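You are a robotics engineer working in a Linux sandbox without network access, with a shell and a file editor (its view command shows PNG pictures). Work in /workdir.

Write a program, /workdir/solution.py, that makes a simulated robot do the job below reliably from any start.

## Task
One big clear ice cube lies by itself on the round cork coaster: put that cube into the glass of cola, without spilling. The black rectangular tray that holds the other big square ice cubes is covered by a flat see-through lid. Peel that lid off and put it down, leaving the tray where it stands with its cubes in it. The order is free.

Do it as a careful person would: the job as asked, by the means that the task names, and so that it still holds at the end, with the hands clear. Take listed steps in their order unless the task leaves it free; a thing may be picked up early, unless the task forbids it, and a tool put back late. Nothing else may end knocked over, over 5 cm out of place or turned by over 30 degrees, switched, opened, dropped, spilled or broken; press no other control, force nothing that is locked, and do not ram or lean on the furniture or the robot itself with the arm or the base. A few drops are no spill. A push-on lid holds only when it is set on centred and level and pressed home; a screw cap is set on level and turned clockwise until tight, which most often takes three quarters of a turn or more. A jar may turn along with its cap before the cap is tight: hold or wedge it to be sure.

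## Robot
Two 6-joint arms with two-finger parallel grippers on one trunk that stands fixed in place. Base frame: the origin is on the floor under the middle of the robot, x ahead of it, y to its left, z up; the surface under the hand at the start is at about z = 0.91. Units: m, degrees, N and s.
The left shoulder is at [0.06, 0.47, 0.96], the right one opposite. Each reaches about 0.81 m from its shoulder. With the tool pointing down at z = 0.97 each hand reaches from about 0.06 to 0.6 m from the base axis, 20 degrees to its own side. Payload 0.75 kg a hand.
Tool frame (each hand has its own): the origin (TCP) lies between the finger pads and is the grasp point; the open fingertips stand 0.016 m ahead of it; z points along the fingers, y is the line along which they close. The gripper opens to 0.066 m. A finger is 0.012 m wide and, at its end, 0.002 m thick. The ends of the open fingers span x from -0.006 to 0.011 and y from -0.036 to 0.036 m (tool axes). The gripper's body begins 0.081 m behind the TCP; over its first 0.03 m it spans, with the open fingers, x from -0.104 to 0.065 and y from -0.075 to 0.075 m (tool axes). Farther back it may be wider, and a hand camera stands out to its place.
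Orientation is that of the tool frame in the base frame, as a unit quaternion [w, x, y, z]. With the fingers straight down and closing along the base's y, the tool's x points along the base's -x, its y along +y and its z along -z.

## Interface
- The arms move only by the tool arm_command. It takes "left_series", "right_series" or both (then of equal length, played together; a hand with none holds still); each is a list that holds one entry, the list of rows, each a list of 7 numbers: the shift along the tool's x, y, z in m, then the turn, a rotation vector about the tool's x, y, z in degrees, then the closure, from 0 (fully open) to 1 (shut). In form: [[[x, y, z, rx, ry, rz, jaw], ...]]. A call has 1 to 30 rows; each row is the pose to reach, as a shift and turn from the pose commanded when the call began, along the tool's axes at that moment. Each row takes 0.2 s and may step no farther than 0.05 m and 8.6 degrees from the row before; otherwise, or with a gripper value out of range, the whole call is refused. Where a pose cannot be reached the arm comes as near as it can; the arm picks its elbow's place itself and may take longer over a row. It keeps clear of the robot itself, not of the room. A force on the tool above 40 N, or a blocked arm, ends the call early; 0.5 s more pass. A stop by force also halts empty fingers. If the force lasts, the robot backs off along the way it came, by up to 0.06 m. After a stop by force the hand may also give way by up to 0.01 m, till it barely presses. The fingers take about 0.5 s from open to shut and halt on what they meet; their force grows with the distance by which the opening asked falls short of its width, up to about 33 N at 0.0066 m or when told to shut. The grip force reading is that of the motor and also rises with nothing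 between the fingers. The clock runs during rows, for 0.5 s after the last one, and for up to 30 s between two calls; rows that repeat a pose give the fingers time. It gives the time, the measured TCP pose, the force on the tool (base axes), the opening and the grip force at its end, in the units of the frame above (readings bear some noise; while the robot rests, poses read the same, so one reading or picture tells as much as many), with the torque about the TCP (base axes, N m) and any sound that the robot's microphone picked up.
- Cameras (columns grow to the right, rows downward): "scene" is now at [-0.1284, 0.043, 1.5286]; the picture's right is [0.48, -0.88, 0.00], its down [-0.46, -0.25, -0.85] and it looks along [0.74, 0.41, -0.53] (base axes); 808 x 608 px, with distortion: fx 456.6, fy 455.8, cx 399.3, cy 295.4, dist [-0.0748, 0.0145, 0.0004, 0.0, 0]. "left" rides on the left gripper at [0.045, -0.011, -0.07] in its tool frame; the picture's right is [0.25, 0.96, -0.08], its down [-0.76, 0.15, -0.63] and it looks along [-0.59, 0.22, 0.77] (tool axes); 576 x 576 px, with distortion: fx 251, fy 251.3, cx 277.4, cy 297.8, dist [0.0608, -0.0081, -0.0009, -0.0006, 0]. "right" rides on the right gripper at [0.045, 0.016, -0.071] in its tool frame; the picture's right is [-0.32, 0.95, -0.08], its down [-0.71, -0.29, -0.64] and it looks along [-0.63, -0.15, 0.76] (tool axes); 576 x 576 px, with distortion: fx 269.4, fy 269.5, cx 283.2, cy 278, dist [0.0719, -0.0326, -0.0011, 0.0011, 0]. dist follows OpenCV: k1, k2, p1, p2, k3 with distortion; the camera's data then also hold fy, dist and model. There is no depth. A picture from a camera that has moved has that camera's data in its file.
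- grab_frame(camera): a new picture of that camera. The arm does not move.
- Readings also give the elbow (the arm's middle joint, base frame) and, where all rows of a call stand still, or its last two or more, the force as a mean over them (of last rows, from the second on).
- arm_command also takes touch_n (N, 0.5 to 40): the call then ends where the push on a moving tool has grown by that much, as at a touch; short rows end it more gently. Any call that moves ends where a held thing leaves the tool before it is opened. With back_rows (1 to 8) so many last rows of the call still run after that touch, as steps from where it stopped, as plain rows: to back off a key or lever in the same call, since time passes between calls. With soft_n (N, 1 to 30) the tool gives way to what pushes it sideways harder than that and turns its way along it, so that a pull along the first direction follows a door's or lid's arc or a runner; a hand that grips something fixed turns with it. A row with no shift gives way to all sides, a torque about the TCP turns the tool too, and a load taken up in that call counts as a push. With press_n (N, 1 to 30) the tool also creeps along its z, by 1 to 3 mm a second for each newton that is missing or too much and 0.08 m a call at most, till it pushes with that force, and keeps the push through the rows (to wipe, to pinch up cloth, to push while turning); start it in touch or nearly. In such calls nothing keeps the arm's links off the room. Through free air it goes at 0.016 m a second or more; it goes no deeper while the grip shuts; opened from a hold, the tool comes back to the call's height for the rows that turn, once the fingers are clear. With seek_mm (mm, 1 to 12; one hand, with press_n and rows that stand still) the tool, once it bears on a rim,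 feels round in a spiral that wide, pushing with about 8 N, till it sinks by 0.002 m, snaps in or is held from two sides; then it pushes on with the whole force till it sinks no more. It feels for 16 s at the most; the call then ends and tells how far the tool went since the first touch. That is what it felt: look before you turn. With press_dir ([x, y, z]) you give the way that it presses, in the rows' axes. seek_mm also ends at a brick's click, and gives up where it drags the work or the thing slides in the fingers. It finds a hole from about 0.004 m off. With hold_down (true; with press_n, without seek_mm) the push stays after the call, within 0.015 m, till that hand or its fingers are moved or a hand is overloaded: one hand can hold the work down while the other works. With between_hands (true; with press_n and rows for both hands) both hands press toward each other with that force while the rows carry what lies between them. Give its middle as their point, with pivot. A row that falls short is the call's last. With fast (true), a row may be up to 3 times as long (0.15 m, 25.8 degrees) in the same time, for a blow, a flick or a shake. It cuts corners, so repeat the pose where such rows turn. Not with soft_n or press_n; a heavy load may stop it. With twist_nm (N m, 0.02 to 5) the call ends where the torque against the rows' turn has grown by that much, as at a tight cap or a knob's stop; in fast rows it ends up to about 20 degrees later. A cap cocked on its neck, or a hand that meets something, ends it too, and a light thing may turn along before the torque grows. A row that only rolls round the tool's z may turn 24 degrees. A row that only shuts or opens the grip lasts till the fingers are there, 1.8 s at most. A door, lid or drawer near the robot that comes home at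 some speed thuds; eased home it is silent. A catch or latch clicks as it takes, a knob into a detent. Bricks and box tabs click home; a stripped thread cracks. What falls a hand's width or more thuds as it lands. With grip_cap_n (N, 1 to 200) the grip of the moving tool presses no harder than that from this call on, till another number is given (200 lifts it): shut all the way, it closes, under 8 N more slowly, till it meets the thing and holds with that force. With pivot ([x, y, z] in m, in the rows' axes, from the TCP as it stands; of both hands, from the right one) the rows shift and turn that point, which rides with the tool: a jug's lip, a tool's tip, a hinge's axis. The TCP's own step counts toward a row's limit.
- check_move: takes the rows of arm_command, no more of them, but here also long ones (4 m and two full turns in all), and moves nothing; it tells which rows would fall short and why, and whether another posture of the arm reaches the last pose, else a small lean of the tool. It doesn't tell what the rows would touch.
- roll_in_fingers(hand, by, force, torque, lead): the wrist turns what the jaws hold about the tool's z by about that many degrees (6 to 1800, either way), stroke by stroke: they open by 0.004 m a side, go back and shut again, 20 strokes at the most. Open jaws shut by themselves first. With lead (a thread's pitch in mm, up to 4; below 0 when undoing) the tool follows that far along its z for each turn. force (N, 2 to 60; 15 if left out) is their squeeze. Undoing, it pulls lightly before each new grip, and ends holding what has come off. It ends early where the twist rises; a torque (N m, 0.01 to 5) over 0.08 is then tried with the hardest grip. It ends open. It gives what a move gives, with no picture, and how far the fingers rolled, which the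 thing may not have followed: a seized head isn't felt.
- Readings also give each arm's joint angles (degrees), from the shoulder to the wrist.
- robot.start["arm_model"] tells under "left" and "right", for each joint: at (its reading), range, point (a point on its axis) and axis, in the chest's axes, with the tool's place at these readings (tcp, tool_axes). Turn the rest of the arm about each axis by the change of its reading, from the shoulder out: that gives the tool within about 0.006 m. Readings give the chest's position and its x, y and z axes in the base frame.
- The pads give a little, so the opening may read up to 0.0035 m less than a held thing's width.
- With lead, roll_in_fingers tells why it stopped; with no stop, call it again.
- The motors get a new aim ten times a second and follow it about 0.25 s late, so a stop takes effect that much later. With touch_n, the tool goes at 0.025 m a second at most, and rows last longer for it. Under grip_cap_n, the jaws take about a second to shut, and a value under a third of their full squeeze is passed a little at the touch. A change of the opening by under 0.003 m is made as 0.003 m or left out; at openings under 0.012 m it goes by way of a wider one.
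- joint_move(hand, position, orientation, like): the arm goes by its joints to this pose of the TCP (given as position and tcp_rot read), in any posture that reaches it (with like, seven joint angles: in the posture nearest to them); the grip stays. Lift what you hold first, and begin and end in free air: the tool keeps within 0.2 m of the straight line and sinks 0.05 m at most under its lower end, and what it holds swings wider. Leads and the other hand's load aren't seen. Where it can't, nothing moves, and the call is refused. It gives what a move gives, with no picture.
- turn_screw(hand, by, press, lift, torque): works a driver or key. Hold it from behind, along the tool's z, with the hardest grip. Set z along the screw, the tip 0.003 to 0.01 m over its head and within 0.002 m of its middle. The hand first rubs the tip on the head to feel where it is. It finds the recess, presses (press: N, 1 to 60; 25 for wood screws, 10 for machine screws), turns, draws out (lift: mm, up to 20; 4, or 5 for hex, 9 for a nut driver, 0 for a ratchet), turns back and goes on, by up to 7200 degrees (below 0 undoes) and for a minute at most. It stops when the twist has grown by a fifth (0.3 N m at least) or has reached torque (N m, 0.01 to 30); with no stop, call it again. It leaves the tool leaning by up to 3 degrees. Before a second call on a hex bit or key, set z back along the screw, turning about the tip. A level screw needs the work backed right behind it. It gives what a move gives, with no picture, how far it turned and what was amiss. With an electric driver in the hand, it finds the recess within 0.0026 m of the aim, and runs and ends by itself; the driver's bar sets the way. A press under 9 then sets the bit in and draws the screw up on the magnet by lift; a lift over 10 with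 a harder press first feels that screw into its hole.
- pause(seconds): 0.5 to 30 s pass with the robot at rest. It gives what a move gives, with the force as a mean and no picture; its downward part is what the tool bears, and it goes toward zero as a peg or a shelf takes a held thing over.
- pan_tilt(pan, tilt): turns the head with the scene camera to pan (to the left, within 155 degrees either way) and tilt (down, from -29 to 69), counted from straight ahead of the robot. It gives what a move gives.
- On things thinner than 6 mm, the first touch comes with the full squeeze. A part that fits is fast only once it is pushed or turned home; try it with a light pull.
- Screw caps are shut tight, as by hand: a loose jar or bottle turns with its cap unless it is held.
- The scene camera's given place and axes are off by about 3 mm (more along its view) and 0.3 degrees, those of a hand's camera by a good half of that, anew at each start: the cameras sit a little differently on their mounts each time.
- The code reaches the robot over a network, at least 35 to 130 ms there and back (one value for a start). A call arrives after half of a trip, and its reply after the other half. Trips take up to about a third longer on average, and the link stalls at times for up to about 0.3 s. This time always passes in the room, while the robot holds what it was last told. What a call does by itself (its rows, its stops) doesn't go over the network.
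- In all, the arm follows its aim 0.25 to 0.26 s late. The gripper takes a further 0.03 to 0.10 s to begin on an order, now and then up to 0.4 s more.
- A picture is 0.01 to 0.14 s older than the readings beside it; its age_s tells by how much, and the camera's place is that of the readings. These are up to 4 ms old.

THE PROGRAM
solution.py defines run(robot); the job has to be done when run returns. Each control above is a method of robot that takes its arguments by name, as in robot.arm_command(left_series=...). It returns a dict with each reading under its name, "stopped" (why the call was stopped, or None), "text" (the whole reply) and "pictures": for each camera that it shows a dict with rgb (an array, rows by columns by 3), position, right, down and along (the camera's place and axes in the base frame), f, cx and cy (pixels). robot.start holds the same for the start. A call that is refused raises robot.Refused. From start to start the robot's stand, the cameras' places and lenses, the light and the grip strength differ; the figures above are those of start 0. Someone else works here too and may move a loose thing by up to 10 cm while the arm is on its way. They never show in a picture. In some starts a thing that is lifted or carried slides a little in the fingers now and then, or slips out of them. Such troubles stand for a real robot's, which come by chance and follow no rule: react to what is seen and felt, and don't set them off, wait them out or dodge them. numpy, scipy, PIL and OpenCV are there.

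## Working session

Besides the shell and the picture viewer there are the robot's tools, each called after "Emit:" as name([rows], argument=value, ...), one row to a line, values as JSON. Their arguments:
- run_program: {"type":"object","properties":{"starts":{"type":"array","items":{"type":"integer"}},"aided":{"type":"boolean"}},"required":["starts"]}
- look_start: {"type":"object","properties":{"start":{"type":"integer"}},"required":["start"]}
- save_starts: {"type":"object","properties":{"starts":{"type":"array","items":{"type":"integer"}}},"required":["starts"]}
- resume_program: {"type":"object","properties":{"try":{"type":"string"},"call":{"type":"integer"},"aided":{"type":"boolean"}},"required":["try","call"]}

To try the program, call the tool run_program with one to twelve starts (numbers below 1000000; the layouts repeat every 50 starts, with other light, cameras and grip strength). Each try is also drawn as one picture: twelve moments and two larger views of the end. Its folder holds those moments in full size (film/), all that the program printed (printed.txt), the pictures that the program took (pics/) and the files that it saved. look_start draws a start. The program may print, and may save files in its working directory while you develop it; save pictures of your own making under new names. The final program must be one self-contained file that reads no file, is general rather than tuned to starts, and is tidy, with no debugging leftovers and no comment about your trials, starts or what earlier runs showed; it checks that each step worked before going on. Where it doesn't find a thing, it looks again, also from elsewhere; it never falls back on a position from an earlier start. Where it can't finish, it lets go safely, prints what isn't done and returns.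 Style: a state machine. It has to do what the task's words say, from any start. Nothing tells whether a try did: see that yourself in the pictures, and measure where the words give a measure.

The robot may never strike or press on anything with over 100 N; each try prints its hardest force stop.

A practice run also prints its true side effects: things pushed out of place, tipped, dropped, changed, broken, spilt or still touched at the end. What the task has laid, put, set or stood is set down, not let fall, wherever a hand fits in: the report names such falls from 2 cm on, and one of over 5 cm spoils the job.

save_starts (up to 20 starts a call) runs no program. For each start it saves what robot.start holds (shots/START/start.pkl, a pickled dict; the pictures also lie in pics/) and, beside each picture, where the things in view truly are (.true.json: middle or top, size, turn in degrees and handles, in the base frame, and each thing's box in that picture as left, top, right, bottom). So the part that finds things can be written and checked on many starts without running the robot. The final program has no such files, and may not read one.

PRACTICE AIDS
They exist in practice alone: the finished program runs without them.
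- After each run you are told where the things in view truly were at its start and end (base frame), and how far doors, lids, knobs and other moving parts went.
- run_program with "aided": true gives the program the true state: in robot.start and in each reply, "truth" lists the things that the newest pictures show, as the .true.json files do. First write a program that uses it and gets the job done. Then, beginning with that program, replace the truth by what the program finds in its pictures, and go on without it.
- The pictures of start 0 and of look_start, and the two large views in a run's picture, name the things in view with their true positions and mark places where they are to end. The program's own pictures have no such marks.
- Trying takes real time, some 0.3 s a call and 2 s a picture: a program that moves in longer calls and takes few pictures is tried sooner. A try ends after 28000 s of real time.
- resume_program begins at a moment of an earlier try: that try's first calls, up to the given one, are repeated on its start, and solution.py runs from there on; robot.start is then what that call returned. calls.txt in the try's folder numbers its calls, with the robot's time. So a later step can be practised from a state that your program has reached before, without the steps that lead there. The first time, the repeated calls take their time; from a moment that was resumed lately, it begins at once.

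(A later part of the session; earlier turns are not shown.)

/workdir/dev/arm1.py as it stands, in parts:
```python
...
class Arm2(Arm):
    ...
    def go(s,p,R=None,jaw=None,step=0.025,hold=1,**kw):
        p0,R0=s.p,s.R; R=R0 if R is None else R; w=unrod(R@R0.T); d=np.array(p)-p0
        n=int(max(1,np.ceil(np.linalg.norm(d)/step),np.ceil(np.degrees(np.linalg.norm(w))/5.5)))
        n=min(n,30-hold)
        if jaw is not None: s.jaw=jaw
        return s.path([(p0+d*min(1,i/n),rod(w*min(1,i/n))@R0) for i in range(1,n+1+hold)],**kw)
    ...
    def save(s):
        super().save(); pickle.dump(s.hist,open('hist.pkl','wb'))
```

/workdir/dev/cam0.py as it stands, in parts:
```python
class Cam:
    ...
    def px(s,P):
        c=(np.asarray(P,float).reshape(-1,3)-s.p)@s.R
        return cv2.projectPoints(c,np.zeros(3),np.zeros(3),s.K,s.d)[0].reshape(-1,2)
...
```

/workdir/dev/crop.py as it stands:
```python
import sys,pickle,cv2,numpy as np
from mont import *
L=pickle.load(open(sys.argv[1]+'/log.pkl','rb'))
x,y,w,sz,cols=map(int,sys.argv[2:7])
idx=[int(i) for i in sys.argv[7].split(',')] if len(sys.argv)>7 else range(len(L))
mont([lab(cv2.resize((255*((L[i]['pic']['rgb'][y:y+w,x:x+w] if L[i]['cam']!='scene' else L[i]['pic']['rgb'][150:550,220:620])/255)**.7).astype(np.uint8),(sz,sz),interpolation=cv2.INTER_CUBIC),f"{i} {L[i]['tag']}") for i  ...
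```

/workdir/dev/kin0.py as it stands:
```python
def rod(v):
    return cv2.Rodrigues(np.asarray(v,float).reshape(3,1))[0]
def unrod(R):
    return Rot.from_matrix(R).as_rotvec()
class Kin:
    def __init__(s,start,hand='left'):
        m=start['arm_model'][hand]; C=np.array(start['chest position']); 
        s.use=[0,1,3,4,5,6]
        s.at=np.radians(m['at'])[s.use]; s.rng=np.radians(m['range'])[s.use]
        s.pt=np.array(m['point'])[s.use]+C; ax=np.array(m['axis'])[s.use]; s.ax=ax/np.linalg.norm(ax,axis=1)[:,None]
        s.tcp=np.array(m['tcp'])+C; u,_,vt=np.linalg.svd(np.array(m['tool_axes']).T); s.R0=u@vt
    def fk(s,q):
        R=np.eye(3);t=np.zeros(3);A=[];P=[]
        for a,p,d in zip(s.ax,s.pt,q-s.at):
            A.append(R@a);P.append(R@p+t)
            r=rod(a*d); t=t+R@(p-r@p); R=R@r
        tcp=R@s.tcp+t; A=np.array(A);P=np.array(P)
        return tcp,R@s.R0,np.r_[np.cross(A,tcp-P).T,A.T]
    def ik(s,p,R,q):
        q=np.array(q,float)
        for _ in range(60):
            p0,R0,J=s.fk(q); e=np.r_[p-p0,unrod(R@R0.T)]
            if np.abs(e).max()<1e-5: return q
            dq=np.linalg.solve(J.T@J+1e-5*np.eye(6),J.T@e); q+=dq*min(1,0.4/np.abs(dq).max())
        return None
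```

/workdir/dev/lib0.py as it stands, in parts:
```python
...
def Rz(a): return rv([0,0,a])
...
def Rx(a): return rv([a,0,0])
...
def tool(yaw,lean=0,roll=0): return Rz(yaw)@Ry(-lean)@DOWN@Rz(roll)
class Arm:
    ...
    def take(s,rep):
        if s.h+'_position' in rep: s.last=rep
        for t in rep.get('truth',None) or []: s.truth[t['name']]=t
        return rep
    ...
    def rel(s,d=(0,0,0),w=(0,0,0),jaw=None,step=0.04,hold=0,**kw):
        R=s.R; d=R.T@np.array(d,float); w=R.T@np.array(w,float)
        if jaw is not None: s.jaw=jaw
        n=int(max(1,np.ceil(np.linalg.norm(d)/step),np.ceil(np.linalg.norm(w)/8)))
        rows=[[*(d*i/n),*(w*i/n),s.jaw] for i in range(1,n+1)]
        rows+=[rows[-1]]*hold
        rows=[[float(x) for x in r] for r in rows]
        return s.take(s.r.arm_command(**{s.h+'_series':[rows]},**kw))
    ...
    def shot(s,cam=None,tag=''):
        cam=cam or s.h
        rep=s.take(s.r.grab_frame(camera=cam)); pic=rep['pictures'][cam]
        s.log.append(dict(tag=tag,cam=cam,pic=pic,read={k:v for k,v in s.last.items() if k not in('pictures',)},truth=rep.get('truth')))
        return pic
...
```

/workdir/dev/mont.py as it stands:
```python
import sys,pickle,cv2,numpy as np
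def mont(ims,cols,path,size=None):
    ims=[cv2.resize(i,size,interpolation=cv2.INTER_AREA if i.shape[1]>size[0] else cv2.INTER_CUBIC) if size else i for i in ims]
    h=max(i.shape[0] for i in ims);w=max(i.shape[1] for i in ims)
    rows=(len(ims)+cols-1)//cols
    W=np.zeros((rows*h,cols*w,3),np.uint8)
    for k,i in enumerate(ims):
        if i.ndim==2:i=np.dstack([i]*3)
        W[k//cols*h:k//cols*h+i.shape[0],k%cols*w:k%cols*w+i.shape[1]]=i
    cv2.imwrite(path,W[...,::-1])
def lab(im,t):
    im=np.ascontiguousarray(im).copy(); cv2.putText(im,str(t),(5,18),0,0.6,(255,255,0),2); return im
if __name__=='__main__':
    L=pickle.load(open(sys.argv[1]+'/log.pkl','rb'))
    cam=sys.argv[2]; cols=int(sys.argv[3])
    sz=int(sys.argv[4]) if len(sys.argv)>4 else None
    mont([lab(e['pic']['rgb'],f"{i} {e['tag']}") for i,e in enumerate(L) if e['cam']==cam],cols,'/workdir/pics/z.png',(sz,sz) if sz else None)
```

View /workdir/pics/z.png

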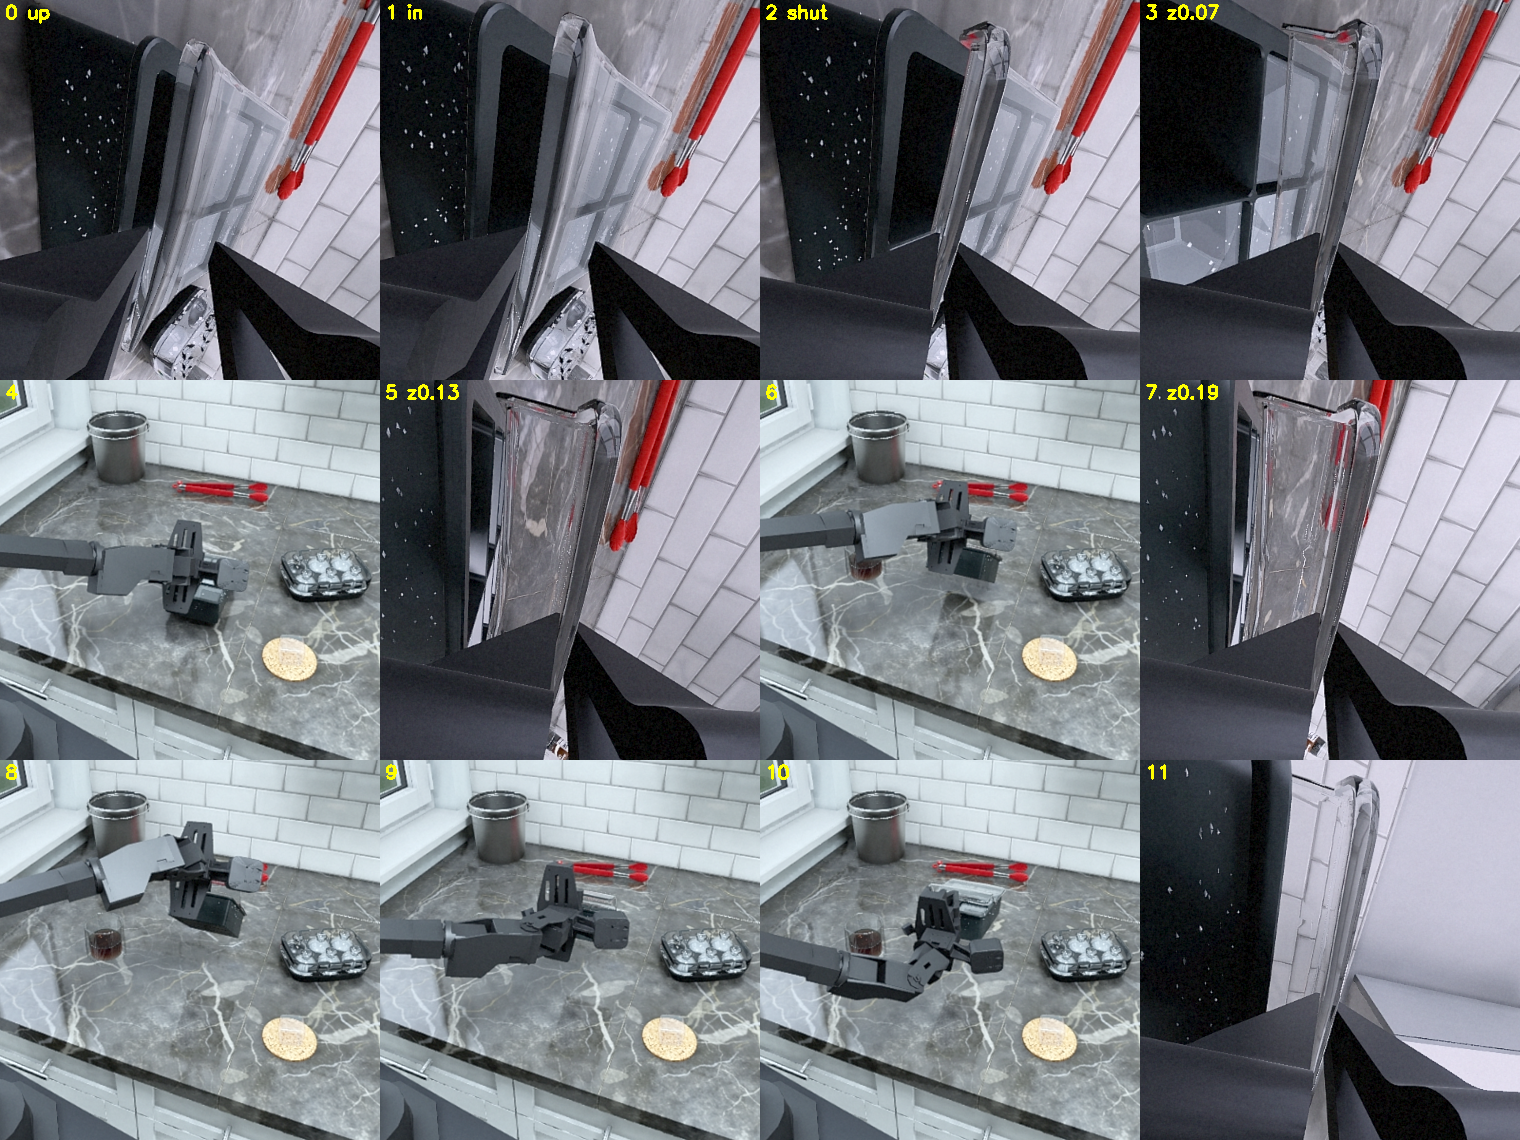

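View /workdir/runs/007_start0/film.png

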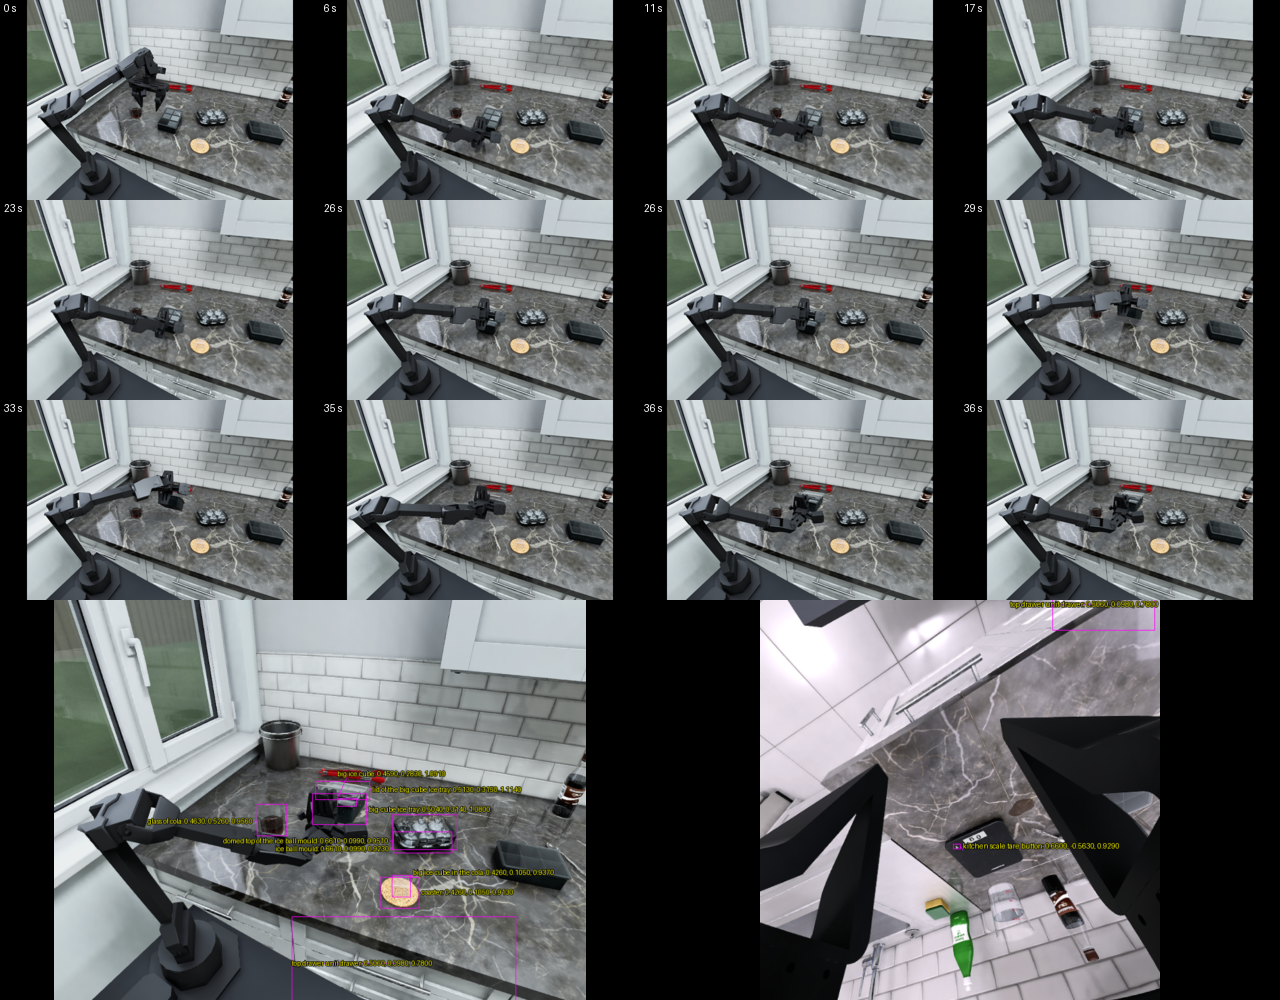

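```bash
cd /workdir; cat > dev/lidx.py <<'E'
class X:
    def __init__(s,robot,n):
        st=pickle.load(open(f'/workdir/shots/{n}/start.pkl','rb'))
        robot.start.setdefault('arm_model',st['arm_model'])
        import json
        T0={t['name']:t for t in json.load(open(f'/workdir/shots/{n}/pics/000_scene.true.json'))['things']}
        s.a=Arm2(robot); s.b=Arm2(robot,'right'); s.T=s.a.truth
        s.tray=np.array(T0[TRAY]['centre']); s.ty=T0[TRAY]['yaw']; s.top=s.tray+[0,0,.0255]
    def P(s,x,y,z): return s.top+Rz(s.ty)@[x,y,z]
    def tip(s):
        a=s.a; t=a.p+a.R@[0,s.sg*a.gap/2,0.016]; return Rz(-s.ty)@(t-s.top)
    sg=-1
    def loc(s,n):
        T=s.T; return (Rz(-s.ty)@(np.array(T[n]['centre'])-s.top)*1000).round(0),T[n]['tilt'],((np.array(T[n]['foot_top_z'])-s.top[2])*1000).round(),T[n]['size']
    def say(s,t): print(t,(s.tip()*1000).round(),s.a.gap,'tray',*s.loc(TRAY)[:2],'lid',*s.loc(LID),s.a.last['stopped'] or '')
    def to(s,x,z,lean,g,y=0,yaw=0,**kw):
        R=tool(s.ty+yaw,lean,90); return s.a.go(s.P(x,y,z)-R@[0,s.sg*g/2,0.016],R,jaw=1-g/.066,**kw)
    def observer(s):
        s.b.take(s.a.last)
        s.b.go(s.P(-0.03,-0.25,0.16),tool(s.ty+70,60,-45))
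        s.b.go(s.P(-0.04,-0.17,0.055),tool(s.ty+80,80,-90)); s.b.say('obs')
    def side(s,tag): s.a.shot('right',tag)
    def catch(s,g=0.024,L=55):
        s.to(-.14,.08,L,g); s.to(-.11,-.01,L,g); s.to(-.09,-.006,L,g,step=.005)
        for x in np.arange(-0.084,-0.05,0.002):
            s.to(x,-.006,L,g)
            if abs(s.T[TRAY]['centre'][0]-s.tray[0])>0.0005: break
        s.say('touch'); return x-0.002
E
cat > dev/e6.py <<'E'
def run(robot):
    s=X(robot,5)
    try:
        s.observer(); x=s.catch(); L=55; g=.024; s.side('touch')
        for z in (0,.004,.008,.014,.03): s.to(x,z,L,g,step=.002); s.say('up'); s.side(f'up{z}')
        g=0.05
        for dx,z in [(.015,.035),(.03,.04),(.045,.045),(.06,.05),(.075,.055),(.09,.06)]:
            s.to(x+dx,z,L,g,step=.003); s.say('in'); s.side(f'in{dx}')
    finally: s.a.save()
E
python3 -c "
exec(open('dev/lib0.py').read()); print(tool(0,55,90)); print(tool(80,80,-90))"
cat dev/lib0.py dev/kin0.py dev/arm1.py dev/lidx.py dev/e6.py > solution.py
```

```text
[[-0.      0.5736  0.8192]
 [ 1.      0.      0.    ]
 [-0.      0.8192 -0.5736]]
[[ 0.9848 -0.0302  0.171 ]
 [-0.1736 -0.171   0.9698]
 [-0.     -0.9848 -0.1736]]
```

Emit:
run_program(starts=[5], aided=true)

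```text
start 5: the program ran to its end; ended at 38 s after 29 calls; force stops 0; side effects: none; picture: runs/008_start5/film.png
truly, at the start (base frame, m): big ice cube in the cola middle [0.394, -0.071, 0.929], turned -92.0 degrees; glass of cola middle [0.429, 0.327, 0.949], turned -77.0 degrees; big-cube ice tray middle [0.497, 0.13, 0.928], turned 2.0 degrees; lid of the big-cube ice tray middle [0.497, 0.13, 0.953], turned 2.0 degrees; lid of the spare ice tray middle [0.604, -0.387, 0.953], turned -84.0 degrees; spare ice tray middle [0.604, -0.387, 0.928], turned -84.0 degrees; coaster middle [0.394, -0.071, 0.906], turned -92.0 degrees
truly, at the end (base frame, m): big ice cube in the cola middle [0.394, -0.071, 0.929], turned -92.0 degrees; glass of cola middle [0.429, 0.327, 0.949], turned -77.0 degrees; big-cube ice tray middle [0.506, 0.129, 0.928], turned 1.0 degrees; lid of the big-cube ice tray middle [0.506, 0.129, 0.953], turned 1.0 degrees; coaster middle [0.394, -0.071, 0.906], turned -92.0 degrees; domed top of the ice ball mould middle [0.625, -0.093, 0.943], turned -60.0 degrees; ice ball mould middle [0.625, -0.093, 0.915], turned -60.0 degrees; top drawer unit drawer middle [0.471, -0.081, 0.772], slid to 0.0 (shut 0.0, open 0.475); lid of the spare ice tray middle [0.604, -0.387, 0.953], turned -84.0 degrees; spare ice tray middle [0.604, -0.387, 0.928], turned -84.0 degrees; twisted glass middle [0.797, -0.241, 0.949], turned -96.0 degrees; left unit drawer middle [0.453, 0.451, 0.772], slid to 0.0 (shut 0.0, open 0.475); second drawer unit drawer middle [0.471, -0.081, 0.628], slid to 0.0 (shut 0.0, open 0.475)
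truly, parts that move: top drawer unit drawer slides from 0 (shut) to 475 (open) mm: 0 at the start, 0 to 0 on the way, 0 at the end; second drawer unit drawer slides from 0 (shut) to 475 (open) mm: 0 at the start, 0 to 0 on the way, 0 at the end; left unit drawer slides from 0 (shut) to 475 (open) mm: 0 at the start, 0 to 0 on the way, 0 at the end
obs t 7.2 p [ 0.4706 -0.076   1.051 ] z [ 0.238  0.919 -0.314] F [2.1 1.5 6.6] gap 0.0659 0.0 q [  30.1   16.6    0.    96.3   87.5   42.5 -173.9]  
touch [-85.   0.  -8.] 0.0248 tray [  8.  -0. -24.] 0 lid [ 8. -0.  0.] 0 [-4.  5.] [0.17, 0.116, 0.006] 
up [-85.   2.  -3.] 0.0248 tray [  9.  -0. -22.] 2 lid [ 9. -0.  2.] 2 [-4.  8.] [0.17, 0.116, 0.006] 
up [-87.  -3.   8.] 0.0245 tray [  9.  -1. -25.] 0 lid [ 9. -1.  6.] 0 [-4. 17.] [0.17, 0.116, 0.006] 
up [-86.   1.  10.] 0.0245 tray [  9.  -1. -25.] 0 lid [ 9. -1.  8.] 0 [-4. 19.] [0.17, 0.116, 0.006] 
up [-86.   1.  13.] 0.0245 tray [  9.  -1. -25.] 0 lid [ 9. -1.  9.] 0 [-4. 21.] [0.17, 0.116, 0.006] 
up [-85.   1.  31.] 0.0245 tray [  9.  -1. -25.] 0 lid [ 9. -1. -1.] 0 [-4.  2.] [0.17, 0.116, 0.006] 
in [-71.  -2.  35.] 0.0504 tray [  9.  -1. -25.] 0 lid [ 9. -1. -1.] 0 [-4.  2.] [0.17, 0.116, 0.006] 
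in [-56.  -0.  41.] 0.0504 tray [  9.  -1. -25.] 0 lid [ 9. -1. -1.] 0 [-4.  2.] [0.17, 0.116, 0.006] 
in [-42.   0.  44.] 0.0504 tray [  9.  -1. -25.] 0 lid [ 9. -1. -1.] 0 [-4.  2.] [0.17, 0.116, 0.006] 
in [-25.   1.  50.] 0.0504 tray [  9.  -1. -25.] 0 lid [ 9. -1. -1.] 0 [-4.  2.] [0.17, 0.116, 0.006] 
in [-11.  -1.  55.] 0.0504 tray [  9.  -1. -25.] 0 lid [ 9. -1. -1.] 0 [-4.  2.] [0.17, 0.116, 0.006] 
in [ 5.  1. 58.] 0.0504 tray [  9.  -1. -25.] 0 lid [ 9. -1. -1.] 0 [-4.  2.] [0.17, 0.116, 0.006]
```

```bash
cd /workdir/dev; cat > side.py <<'E'
exec(open('/workdir/dev/lib0.py').read());exec(open('/workdir/dev/cam0.py').read())
from mont import *
import sys,json,re
run=sys.argv[1]; n=int(re.search(r'start(\d+)',run)[1])%50
T0={t['name']:t for t in json.load(open(f'/workdir/shots/{n}/pics/000_scene.true.json'))['things']}
top=np.array(T0[TRAY]['centre'])+[0,0,.0255]; ty=T0[TRAY]['yaw']
L=pickle.load(open(run+'/log.pkl','rb')); ims=[]
res=float(sys.argv[3]) if len(sys.argv)>3 else 0.0007
hi=float(sys.argv[4]) if len(sys.argv)>4 else 0.12
for i,e in enumerate(L):
    if e['cam']!='right': continue
    c=Cam(e['pic']); xx,zz=np.meshgrid(np.arange(-.14,.13,res),np.arange(hi,-.07,-res))
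    P=np.stack([xx,0*xx-.05,zz],-1).reshape(-1,3)@Rz(ty).T+top
    uv=c.px(P).reshape(*xx.shape,2).astype(np.float32)
    ims.append(lab(cv2.remap((255*(c.rgb/255)**.7).astype(np.uint8),uv,None,cv2.INTER_CUBIC),e['tag']))
mont(ims,int(sys.argv[2]),'/workdir/pics/z.png')
E
python3 side.py ../runs/008_start5 4
```

```text
(no output)
```

View /workdir/pics/z.png

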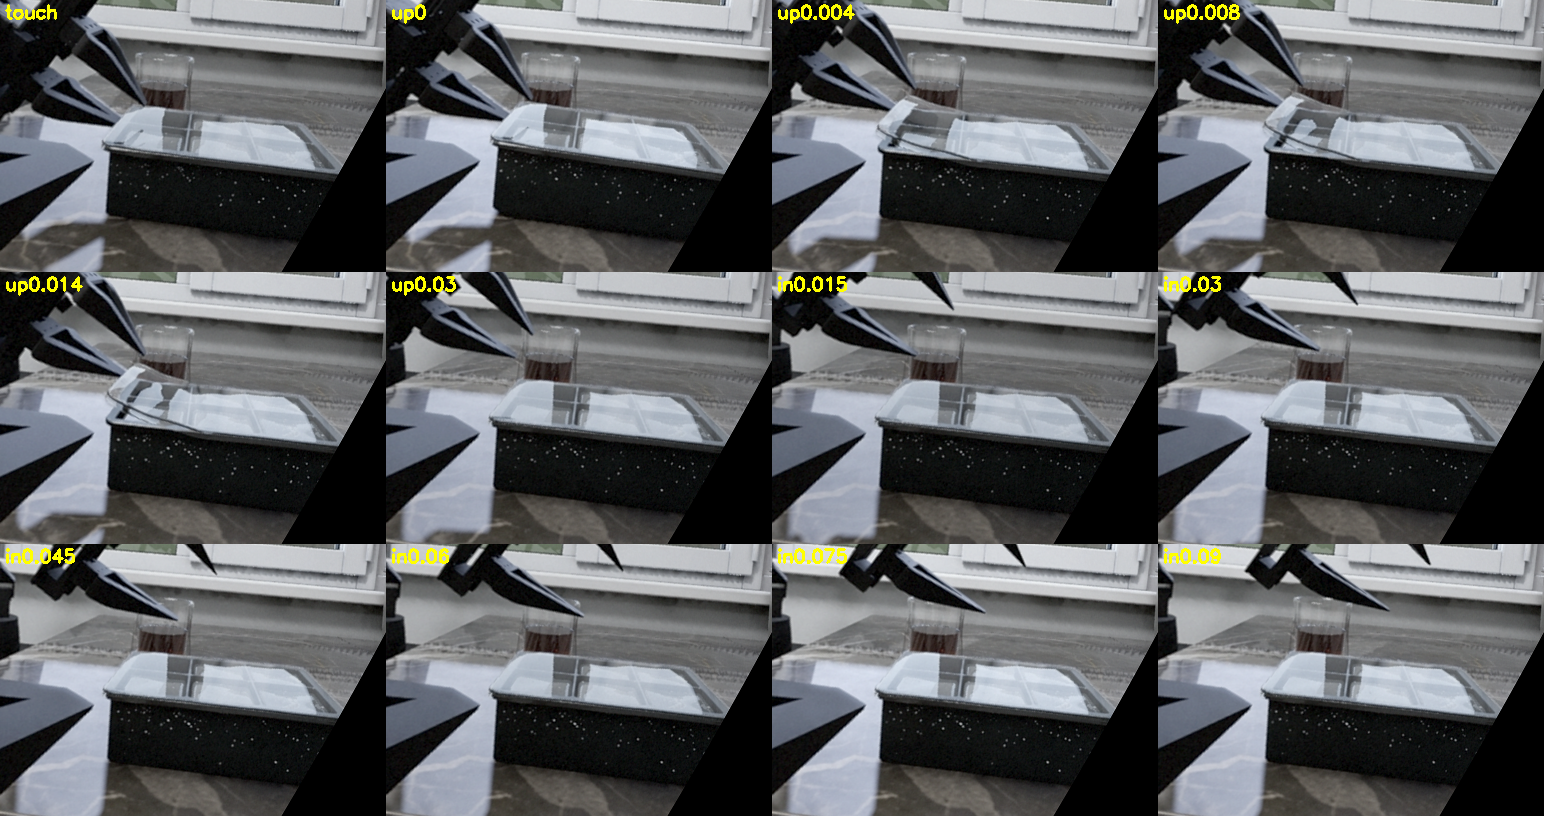

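```bash
cd /workdir; cat runs/008_start5/calls.txt | tr '\n' ';' | cut -c1-600; cat > dev/e7.py <<'E'
def run(robot):
    s=X(robot,5)
    try:
        x=-.086; L=55; g=.024; s.say('0')
        s.to(x+.012,.012,L,g,step=.003); s.say('in'); s.side('in')
        g=0.06
        for dx,z in [(.02,.018),(.03,.025),(.04,.03),(.05,.035),(.06,.04),(.07,.04),(.08,.04),(.09,.04),(.10,.04),(.11,.04),(.12,.04)]:
            s.to(x+dx,z,65,g,step=.003); s.say('in'); s.side(f'in{dx}')
    finally: s.a.save()
E
cat dev/lib0.py dev/kin0.py dev/arm1.py dev/lidx.py dev/e7.py > solution.py
```

```text
1 5.4 s arm_command;2 7.2 s arm_command;3 11.8 s arm_command;4 13.4 s arm_command;5 15.0 s arm_command;6 16.0 s arm_command;7 16.1 s grab_frame;8 17.6 s arm_command;9 17.7 s grab_frame;10 19.3 s arm_command;11 19.4 s grab_frame;12 20.6 s arm_command;13 20.7 s grab_frame;14 22.1 s arm_command;15 22.2 s grab_frame;16 24.8 s arm_command;17 24.9 s grab_frame;18 27.5 s arm_command;19 27.6 s grab_frame;20 29.6 s arm_command;21 29.7 s grab_frame;22 31.7 s arm_command;23 31.8 s grab_frame;24 33.8 s arm_command;25 33.9 s grab_frame;26 35.7 s arm_command;27 35.8 s grab_frame;28 37.8 s arm_command;29 37.
```

Emit:
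resume_program(try="008_start5", call=13, aided=true)

```text
start 5: the program ran to its end; ended at 43 s after 24 calls; force stops 0; side effects: cube tray lid is still touched; picture: runs/009_start5/film.png
truly, at the start (base frame, m): big ice cube in the cola middle [0.394, -0.071, 0.929], turned -92.0 degrees; glass of cola middle [0.429, 0.327, 0.949], turned -77.0 degrees; big-cube ice tray middle [0.497, 0.13, 0.928], turned 2.0 degrees; lid of the big-cube ice tray middle [0.497, 0.13, 0.953], turned 2.0 degrees; lid of the spare ice tray middle [0.604, -0.387, 0.953], turned -84.0 degrees; spare ice tray middle [0.604, -0.387, 0.928], turned -84.0 degrees; coaster middle [0.394, -0.071, 0.906], turned -92.0 degrees
truly, at the end (base frame, m): big ice cube in the cola middle [0.394, -0.071, 0.929], turned -92.0 degrees; glass of cola middle [0.429, 0.327, 0.949], turned -77.0 degrees; big-cube ice tray middle [0.506, 0.129, 0.928], turned 1.0 degrees; lid of the big-cube ice tray middle [0.509, 0.13, 0.972], turned 1.0 degrees; big ice cube middle [0.506, 0.155, 0.928], turned 1.0 degrees; big ice cube middle [0.507, 0.104, 0.928], turned 1.0 degrees; big ice cube middle [0.455, 0.102, 0.928], turned 2.0 degrees; coaster middle [0.394, -0.071, 0.906], turned -92.0 degrees; domed top of the ice ball mould middle [0.625, -0.093, 0.943], turned -60.0 degrees; ice ball mould middle [0.625, -0.093, 0.915], turned -60.0 degrees; top drawer unit drawer middle [0.471, -0.081, 0.772], slid to 0.0 (shut 0.0, open 0.475); lid of the spare ice tray middle [0.604, -0.387, 0.953], turned -84.0 degrees; spare ice tray middle [0.604, -0.387, 0.928], turned -84.0 degrees; twisted glass middle [0.797, -0.241, 0.949], turned -96.0 degrees; left unit drawer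 middle [0.453, 0.451, 0.772], slid to 0.0 (shut 0.0, open 0.475); second drawer unit drawer middle [0.471, -0.081, 0.628], slid to 0.0 (shut 0.0, open 0.475)
truly, parts that move: top drawer unit drawer slides from 0 (shut) to 475 (open) mm: 0 at the start, 0 to 0 on the way, 0 at the end; second drawer unit drawer slides from 0 (shut) to 475 (open) mm: 0 at the start, 0 to 0 on the way, 0 at the end; left unit drawer slides from 0 (shut) to 475 (open) mm: 0 at the start, 0 to 0 on the way, 0 at the end
0 [-86.   1.  10.] 0.0245 tray [  9.  -1. -25.] 0 lid [ 9. -1.  8.] 0 [-4. 19.] [0.17, 0.116, 0.006] 
in [-74.   0.   6.] 0.0245 tray [  9.  -1. -25.] 0 lid [ 9. -1.  9.] 0 [-4. 21.] [0.17, 0.116, 0.006] 
in [-67.   0.  17.] 0.0605 tray [  9.  -1. -25.] 0 lid [11. -1. 14.] 0 [-4. 33.] [0.17, 0.116, 0.006] 
in [-55.  -1.  26.] 0.0605 tray [  9.  -1. -25.] 0 lid [12. -0. 22.] 0 [-4. 49.] [0.17, 0.116, 0.006] 
in [-46.  -1.  29.] 0.0605 tray [  9.  -1. -25.] 0 lid [12. -0. 27.] 0 [-4. 58.] [0.17, 0.116, 0.006] 
in [-37.   2.  34.] 0.0605 tray [  9.  -1. -25.] 0 lid [12. -0. 31.] 0 [-4. 66.] [0.17, 0.116, 0.006] 
in [-25.  -1.  39.] 0.0605 tray [  9.  -1. -25.] 0 lid [12. -0. 33.] 0 [-4. 70.] [0.17, 0.116, 0.006] 
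in [-16.   0.  41.] 0.0605 tray [  9.  -1. -25.] 0 lid [12. -0. 33.] 0 [-4. 69.] [0.17, 0.116, 0.006] 
in [-6.  0. 39.] 0.0605 tray [  9.  -1. -25.] 0 lid [12. -0. 31.] 0 [-4. 65.] [0.17, 0.116, 0.006] 
in [ 4.  0. 41.] 0.0605 tray [  9.  -1. -25.] 0 lid [12. -0. 26.] 0 [-4. 57.] [0.17, 0.116, 0.006] 
in [14.  0. 39.] 0.0605 tray [  9.  -1. -25.] 0 lid [12. -0. 21.] 0 [-4. 47.] [0.17, 0.116, 0.006] 
in [24. -1. 40.] 0.0605 tray [  9.  -1. -25.] 0 lid [12. -0. 20.] 0 [-4. 44.] [0.17, 0.116, 0.006] 
in [33.  0. 38.] 0.0605 tray [  9.  -1. -25.] 0 lid [12. -0. 18.] 0 [-4. 41.] [0.17, 0.116, 0.006]
```

```bash
cd /workdir/dev; python3 side.py $(ls -d ../runs/* | tail -1) 4
```

```text
(no output)
```

View /workdir/pics/z.png

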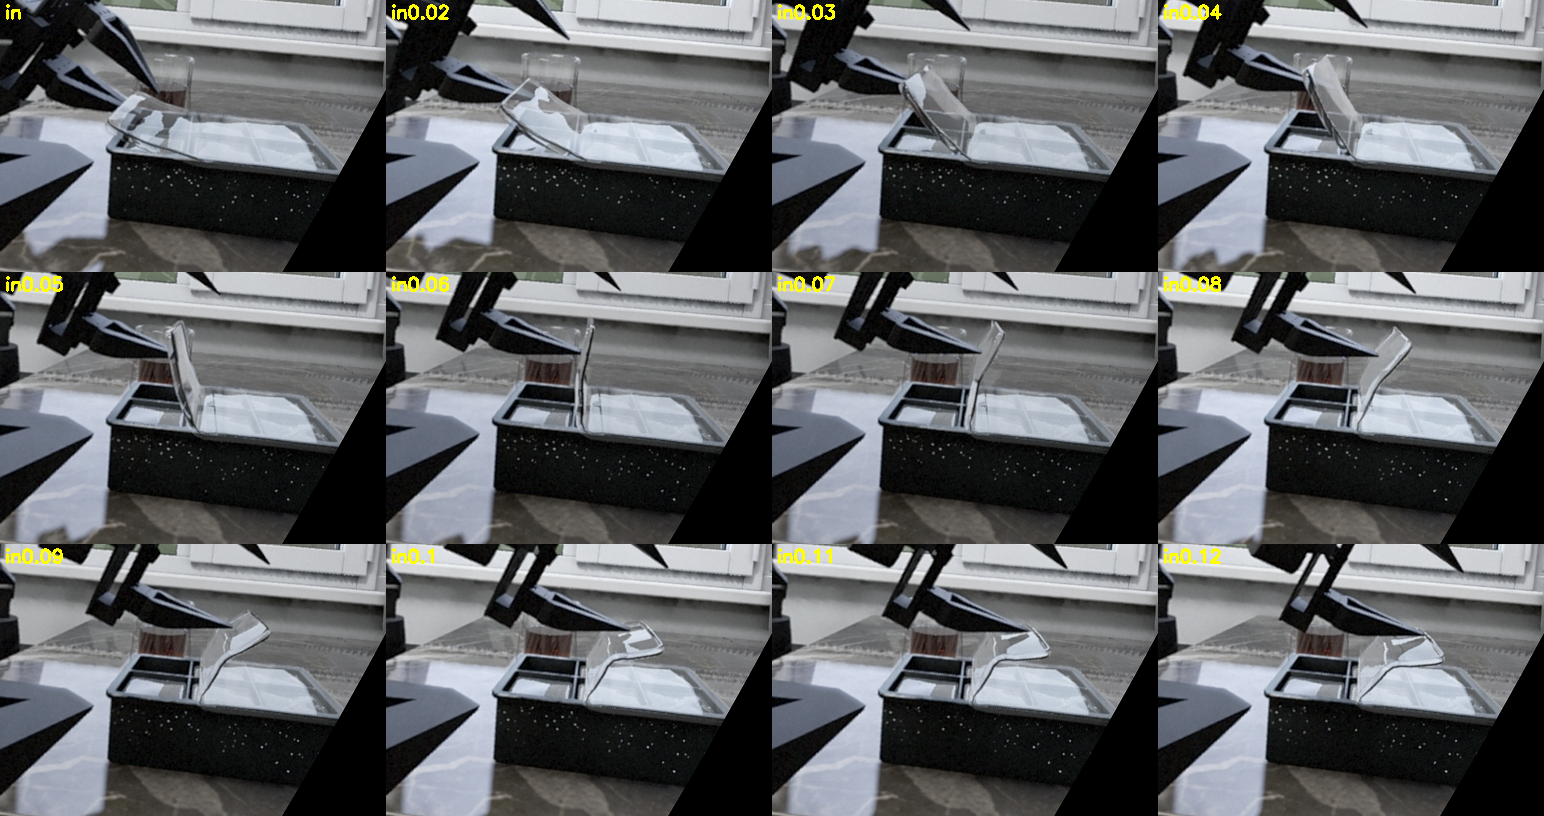

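```bash
cd /workdir; cat > dev/e8.py <<'E'
def run(robot):
    s=X(robot,5); a,b=s.a,s.b
    try:
        x=-.086; L=55; g=.024; s.say('0')
        s.to(x+.014,.012,L,g,step=.003); s.say('in')
        s.to(x+.016,.016,L,0,hold=4); s.say('shut'); s.side('shut')
        h=np.array([-.020,-.008]); r=0.055
        for th in (35,50,65,80):
            t=np.radians(th); s.to(h[0]-r*np.cos(t),h[1]+r*np.sin(t),90-th,0,step=.004); s.say(f'arc{th}')
        s.side('arc')
        b.take(a.last)
        R=tool(s.ty+60,60,-90)
        b.go(s.P(-.065,-.045,.03)-R@[0,0,.016],R,jaw=1); b.say('r'); s.side('r')
        b.go(s.P(-.065,-.045,-.02)-R@[0,0,.016],R,jaw=1,step=.004); b.say('r'); s.side('r'); a.shot('scene')
        a.take(b.last); s.say('held')
        for i in range(22):
            a.rel((0,0,.003),step=.0015,hold=2); s.say(f'F{a.F} R{a.last["right_ft_force"]}')
            if i%7==6: s.side('pull')
    finally: s.a.save()
E
cat dev/lib0.py dev/kin0.py dev/arm1.py dev/lidx.py dev/e8.py | sed "s/,T\[n\]\['size'\]//" > solution.py; sed -i "s/,T\[n\]\['size'\]//" dev/lidx.py
```

```text
(no output)
```

Emit:
resume_program(try="008_start5", call=13, aided=true)

```text
start 5: the program ran to its end; ended at 70 s after 38 calls; force stops 1, the hardest at 40 N; side effects: cube tray lid is still touched; picture: runs/010_start5/film.png
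truly, at the start (base frame, m): big ice cube in the cola middle [0.394, -0.071, 0.929], turned -92.0 degrees; glass of cola middle [0.429, 0.327, 0.949], turned -77.0 degrees; big-cube ice tray middle [0.497, 0.13, 0.928], turned 2.0 degrees; lid of the big-cube ice tray middle [0.497, 0.13, 0.953], turned 2.0 degrees; lid of the spare ice tray middle [0.604, -0.387, 0.953], turned -84.0 degrees; spare ice tray middle [0.604, -0.387, 0.928], turned -84.0 degrees; coaster middle [0.394, -0.071, 0.906], turned -92.0 degrees
truly, at the end (base frame, m): big ice cube in the cola middle [0.394, -0.071, 0.929], turned -92.0 degrees; glass of cola middle [0.429, 0.327, 0.949], turned -77.0 degrees; big-cube ice tray middle [0.504, 0.143, 0.928], turned 0.0 degrees; lid of the big-cube ice tray middle [0.501, 0.127, 1.01], turned -1.0 degrees; big ice cube middle [0.453, 0.118, 0.928], turned 0.0 degrees; big ice cube middle [0.503, 0.118, 0.928], turned 0.0 degrees; big ice cube middle [0.504, 0.169, 0.928], turned 0.0 degrees; big ice cube middle [0.557, 0.168, 0.928], turned 0.0 degrees; coaster middle [0.394, -0.071, 0.906], turned -92.0 degrees; top drawer unit drawer middle [0.471, -0.081, 0.772], slid to 0.0 (shut 0.0, open 0.475); domed top of the ice ball mould middle [0.625, -0.093, 0.943], turned -60.0 degrees; ice ball mould middle [0.625, -0.093, 0.915], turned -60.0 degrees; second drawer unit drawer middle [0.471, -0.081, 0.628], slid to 0.0 (shut 0.0, open 0.475); left unit drawer middle [0.453, 0.451, 0.772], slid to 0.0 (shut 0.0, open 0.475)
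truly, parts that move: top drawer unit drawer slides from 0 (shut) to 475 (open) mm: 0 at the start, 0 to 0 on the way, 0 at the end; left unit drawer slides from 0 (shut) to 475 (open) mm: 0 at the start, 0 to 0 on the way, 0 at the end; second drawer unit drawer slides from 0 (shut) to 475 (open) mm: 0 at the start, 0 to 0 on the way, 0 at the end
.   2.  51.] 0.0025 tray [  7.  -1. -25.] 0 lid [10. -1. 33.] 0 [-4. 70.] 
F[-19.4  20.4 -13.2] R[0.4, -1.1, 10.6] [-27.   2.  53.] 0.0025 tray [  7.  -1. -25.] 0 lid [10. -1. 33.] 1 [-5. 71.] 
F[-18.8  20.1 -14.9] R[-0.2, -1.5, 11.2] [-27.   2.  53.] 0.0025 tray [  7.  -1. -25.] 0 lid [10. -1. 34.] 1 [-5. 73.] 
F[-18.7  19.7 -17.4] R[-0.1, -0.7, 12.4] [-26.   2.  54.] 0.0025 tray [  7.  -1. -25.] 0 lid [10. -1. 34.] 1 [-5. 73.] 
F[-19.2  20.  -19.1] R[0.0, -1.3, 11.4] [-26.   1.  55.] 0.0025 tray [  7.  -1. -25.] 0 lid [10. -1. 34.] 1 [-4. 73.] 
F[-18.8  20.5 -20.4] R[-1.0, -1.0, 11.7] [-26.   1.  56.] 0.0025 tray [  7.  -1. -24.] 1 lid [10. -1. 36.] 1 [-3. 75.] 
F[-19.3  20.5 -21.1] R[-2.0, -1.4, 11.5] [-26.   2.  57.] 0.0025 tray [  7.  -1. -23.] 1 lid [ 9. -1. 36.] 2 [-3. 77.] 
F[-19.9  22.6 -23.1] R[-1.8, -1.8, 11.1] [-26.   2.  60.] 0.0025 tray [  6.  -1. -20.] 4 lid [ 7. -1. 38.] 4 [-3. 79.] 
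F[-1.6  1.9 -4.1] R[1.9, 3.9, 0.4] [-25.   2.  60.] 0.0025 tray [  5.   2. -21.] 4 lid [ 7. -0. 38.] 2 [-3. 79.] stopped in row 4 (left hand): the force on the tool passed its limit at 40 N (the readings are from after the stop); the commanded pose is now the measured one
F[-19.   17.  -16.4] R[1.5, 1.5, -0.1] [-26.   3.  59.] 0.0025 tray [  3.   3. -22.] 3 lid [ 6.  1. 38.] 2 [-3. 79.] 
F[-21.4  20.8 -21.3] R[-0.3, 0.9, 0.3] [-27.   3.  61.] 0.0025 tray [  3.   3. -20.] 4 lid [ 5.  1. 39.] 2 [-2. 81.] 
F[-22.3  21.5 -20.8] R[-0.5, 2.4, 0.6] [-27.   3.  62.] 0.0025 tray [  3.   4. -19.] 4 lid [ 5.  2. 40.] 2 [-2. 83.] 
F[-20.7  19.5 -20.4] R[-1.1, -0.7, 1.2] [-27.   2.  66.] 0.0025 tray [  3.   4. -16.] 6 lid [ 4.  1. 42.] 3 [-2. 85.] 
F[-21.6  20.  -22.2] R[-0.7, -0.5, 1.2] [-27.   3.  68.] 0.0025 tray [  2.   5. -14.] 7 lid [ 3.  2. 43.] 5 [-1. 89.] 
F[-23.5  20.3 -23.3] R[-1.5, -1.1, 2.5] [-27.   3.  71.] 0.0025 tray [  2.   6. -11.] 9 lid [ 3.  2. 45.] 6 [-1. 91.] 
F[-13.3  10.8 -13.6] R[-1.7, -0.7, 1.2] [-27.   0.  75.] 0.0025 tray [  6.  10. -25.] 0 lid [ 8. -1. 44.] 2 [-6. 95.] 
F[-20.9  17.6 -20.2] R[-1.7, 0.7, 1.1] [-29.  -2.  82.] 0.0025 tray [  6.  12. -22.] 2 lid [ 7. -4. 50.] 1 [ -1. 101.] 
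F[-21.5  18.  -20.9] R[-2.5, -0.1, 0.5] [-29.  -2.  85.] 0.0025 tray [  6.  12. -20.] 3 lid [ 6. -4. 51.] 2 [  0. 103.] 
F[-11.8   9.3 -10.4] R[-0.7, -1.2, 0.2] [-29.  -1.  88.] 0.0025 tray [  7.  13. -25.] 0 lid [ 7. -3. 53.] 9 [ -1. 107.] 
F[-22.9  17.7 -15.5] R[-1.2, -1.3, 0.4] [-30.  -1.  97.] 0.0025 tray [  7.  13. -25.] 0 lid [ 4. -3. 56.] 17 [ -2. 115.]
```

```bash
cd /workdir/dev; R=$(ls -d ../runs/* | tail -1); head -12 $R/printed.txt; python3 crop.py $R 60 0 420 380 4
```

```text
0 [-86.   1.  10.] 0.0245 tray [  9.  -1. -25.] 0 lid [ 9. -1.  8.] 0 [-4. 19.] 
in [-72.   1.   6.] 0.0245 tray [  9.  -1. -25.] 0 lid [ 9. -1.  9.] 0 [-4. 23.] 
shut [-68.   1.  14.] 0.0025 tray [  6.  -0. -25.] 0 lid [ 9. -0. 13.] 0 [-4. 31.] 
arc35 [-67.   0.  21.] 0.0025 tray [  6.  -1. -24.] 1 lid [ 9. -1. 17.] 1 [-4. 37.] 
arc50 [-56.   1.  35.] 0.0025 tray [  6.  -0. -24.] 0 lid [ 9. -0. 23.] 0 [-4. 51.] 
arc65 [-45.   2.  43.] 0.0025 tray [  6.  -0. -24.] 0 lid [ 9. -0. 28.] 0 [-4. 60.] 
arc80 [-28.   3.  50.] 0.0025 tray [  6.  -0. -25.] 0 lid [ 9. -0. 32.] 0 [-4. 68.] 
r t 33.5 p [0.423  0.0712 0.9775] z [ 0.4    0.76  -0.513] F [-11.7 -13.5   3.3] gap 0.0 25.9 q [  54.    30.2    0.    81.2   35.5   12.  -130.2]  
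r t 36.4 p [0.4308 0.0741 0.9649] z [ 0.417  0.784 -0.46 ] F [ 0.2 -0.9 10.5] gap 0.0 25.8 q [  53.4   32.1    0.    82.6   69.2    8.2 -163.3]  
held [-28.   2.  50.] 0.0025 tray [  7.  -1. -25.] 0 lid [10. -0. 32.] 0 [-4. 68.] 
F[-18.7  19.5  -6.7] R[1.5, -0.5, 10.0] [-26.   2.  50.] 0.0025 tray [  7.  -1. -25.] 0 lid [10. -0. 32.] 0 [-4. 68.] 
F[-18.4  19.5  -9.5] R[0.6, -0.6, 10.6] [-26.   2.  50.] 0.0025 tray [  7.  -1. -25.] 0 lid [10. -1. 32.] 0 [-4. 68.] 
```

View /workdir/pics/z.png

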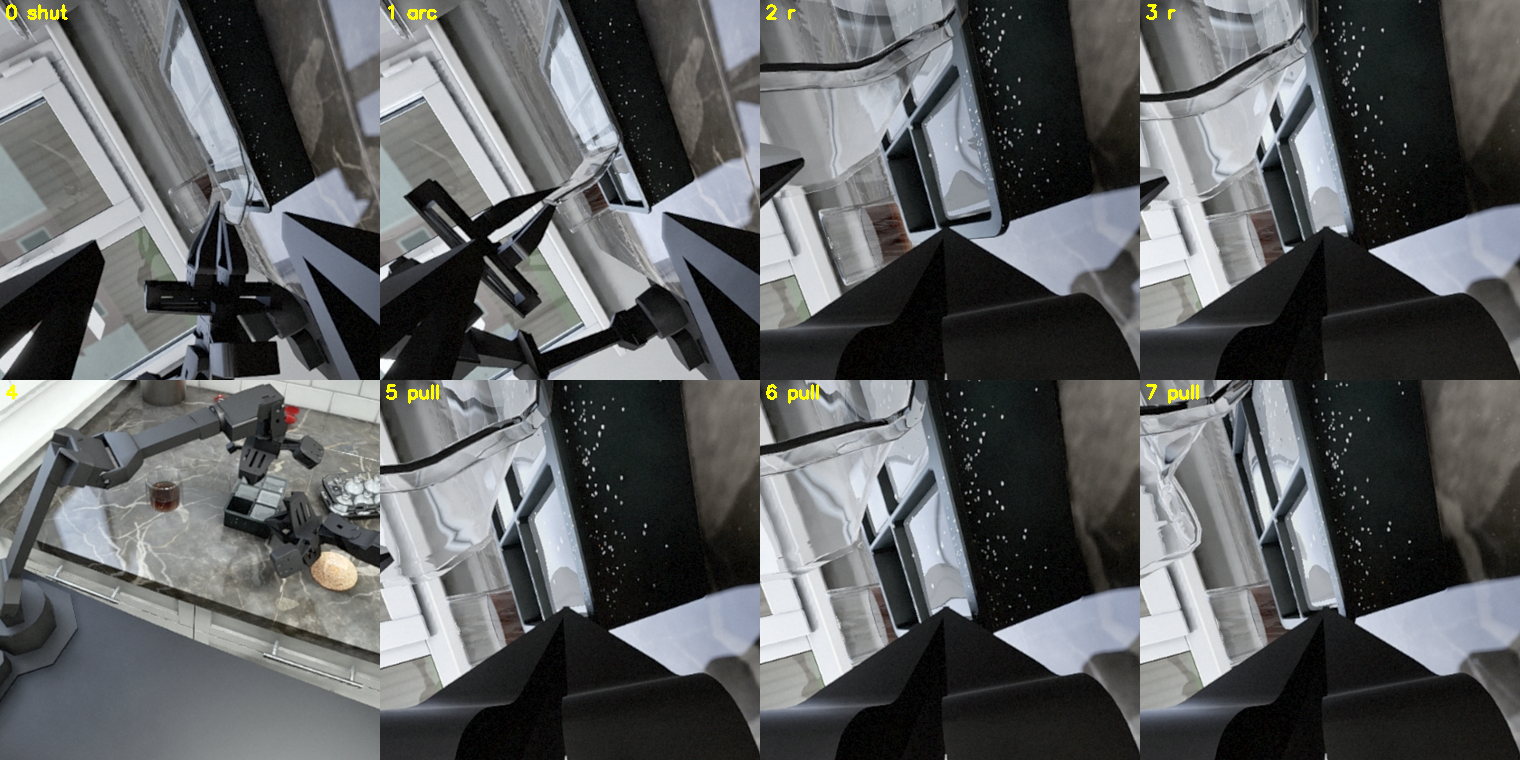

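```bash
cd /workdir; head -24 runs/010_start5/calls.txt | tr '\n' ';'; cat > dev/e9.py <<'E'
def run(robot):
    s=X(robot,5); a,b=s.a,s.b
    try:
        s.say('0')
        for z in (.054,.058,.062,.066,.072):
            s.to(-.026,z,15,0,step=.002); s.say(f'up {a.F}'); 
        s.side('up')
        for i in range(3):
            a.take(robot.pause(seconds=10)); s.say(f'wait {a.F}')
        s.side('wait')
        p0=a.p;R0=a.R; piv=s.P(0,0,0)
        for r in (5,10,15,20,25,30):
            Q=Rz(s.ty)@Rx(-r)@Rz(-s.ty)
            a.go(piv+Q@(p0-piv)+[0,0,.0005*r],Q@R0); s.say(f'roll{r} {a.F}'); s.side(f'roll{r}')
    finally: s.a.save()
E
cat dev/lib0.py dev/kin0.py dev/arm1.py dev/lidx.py dev/e9.py > solution.py
```

```text
1 5.4 s arm_command;2 7.2 s arm_command;3 11.8 s arm_command;4 13.4 s arm_command;5 15.0 s arm_command;6 16.0 s arm_command;7 16.1 s grab_frame;8 17.6 s arm_command;9 17.7 s grab_frame;10 19.3 s arm_command;11 19.4 s grab_frame;12 20.6 s arm_command;13 20.7 s grab_frame;14 22.5 s arm_command;15 24.1 s arm_command;16 24.2 s grab_frame;17 25.6 s arm_command;18 27.6 s arm_command;19 29.4 s arm_command;20 31.2 s arm_command;21 31.3 s grab_frame;22 33.5 s arm_command;23 33.6 s grab_frame;24 36.4 s arm_command;
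```

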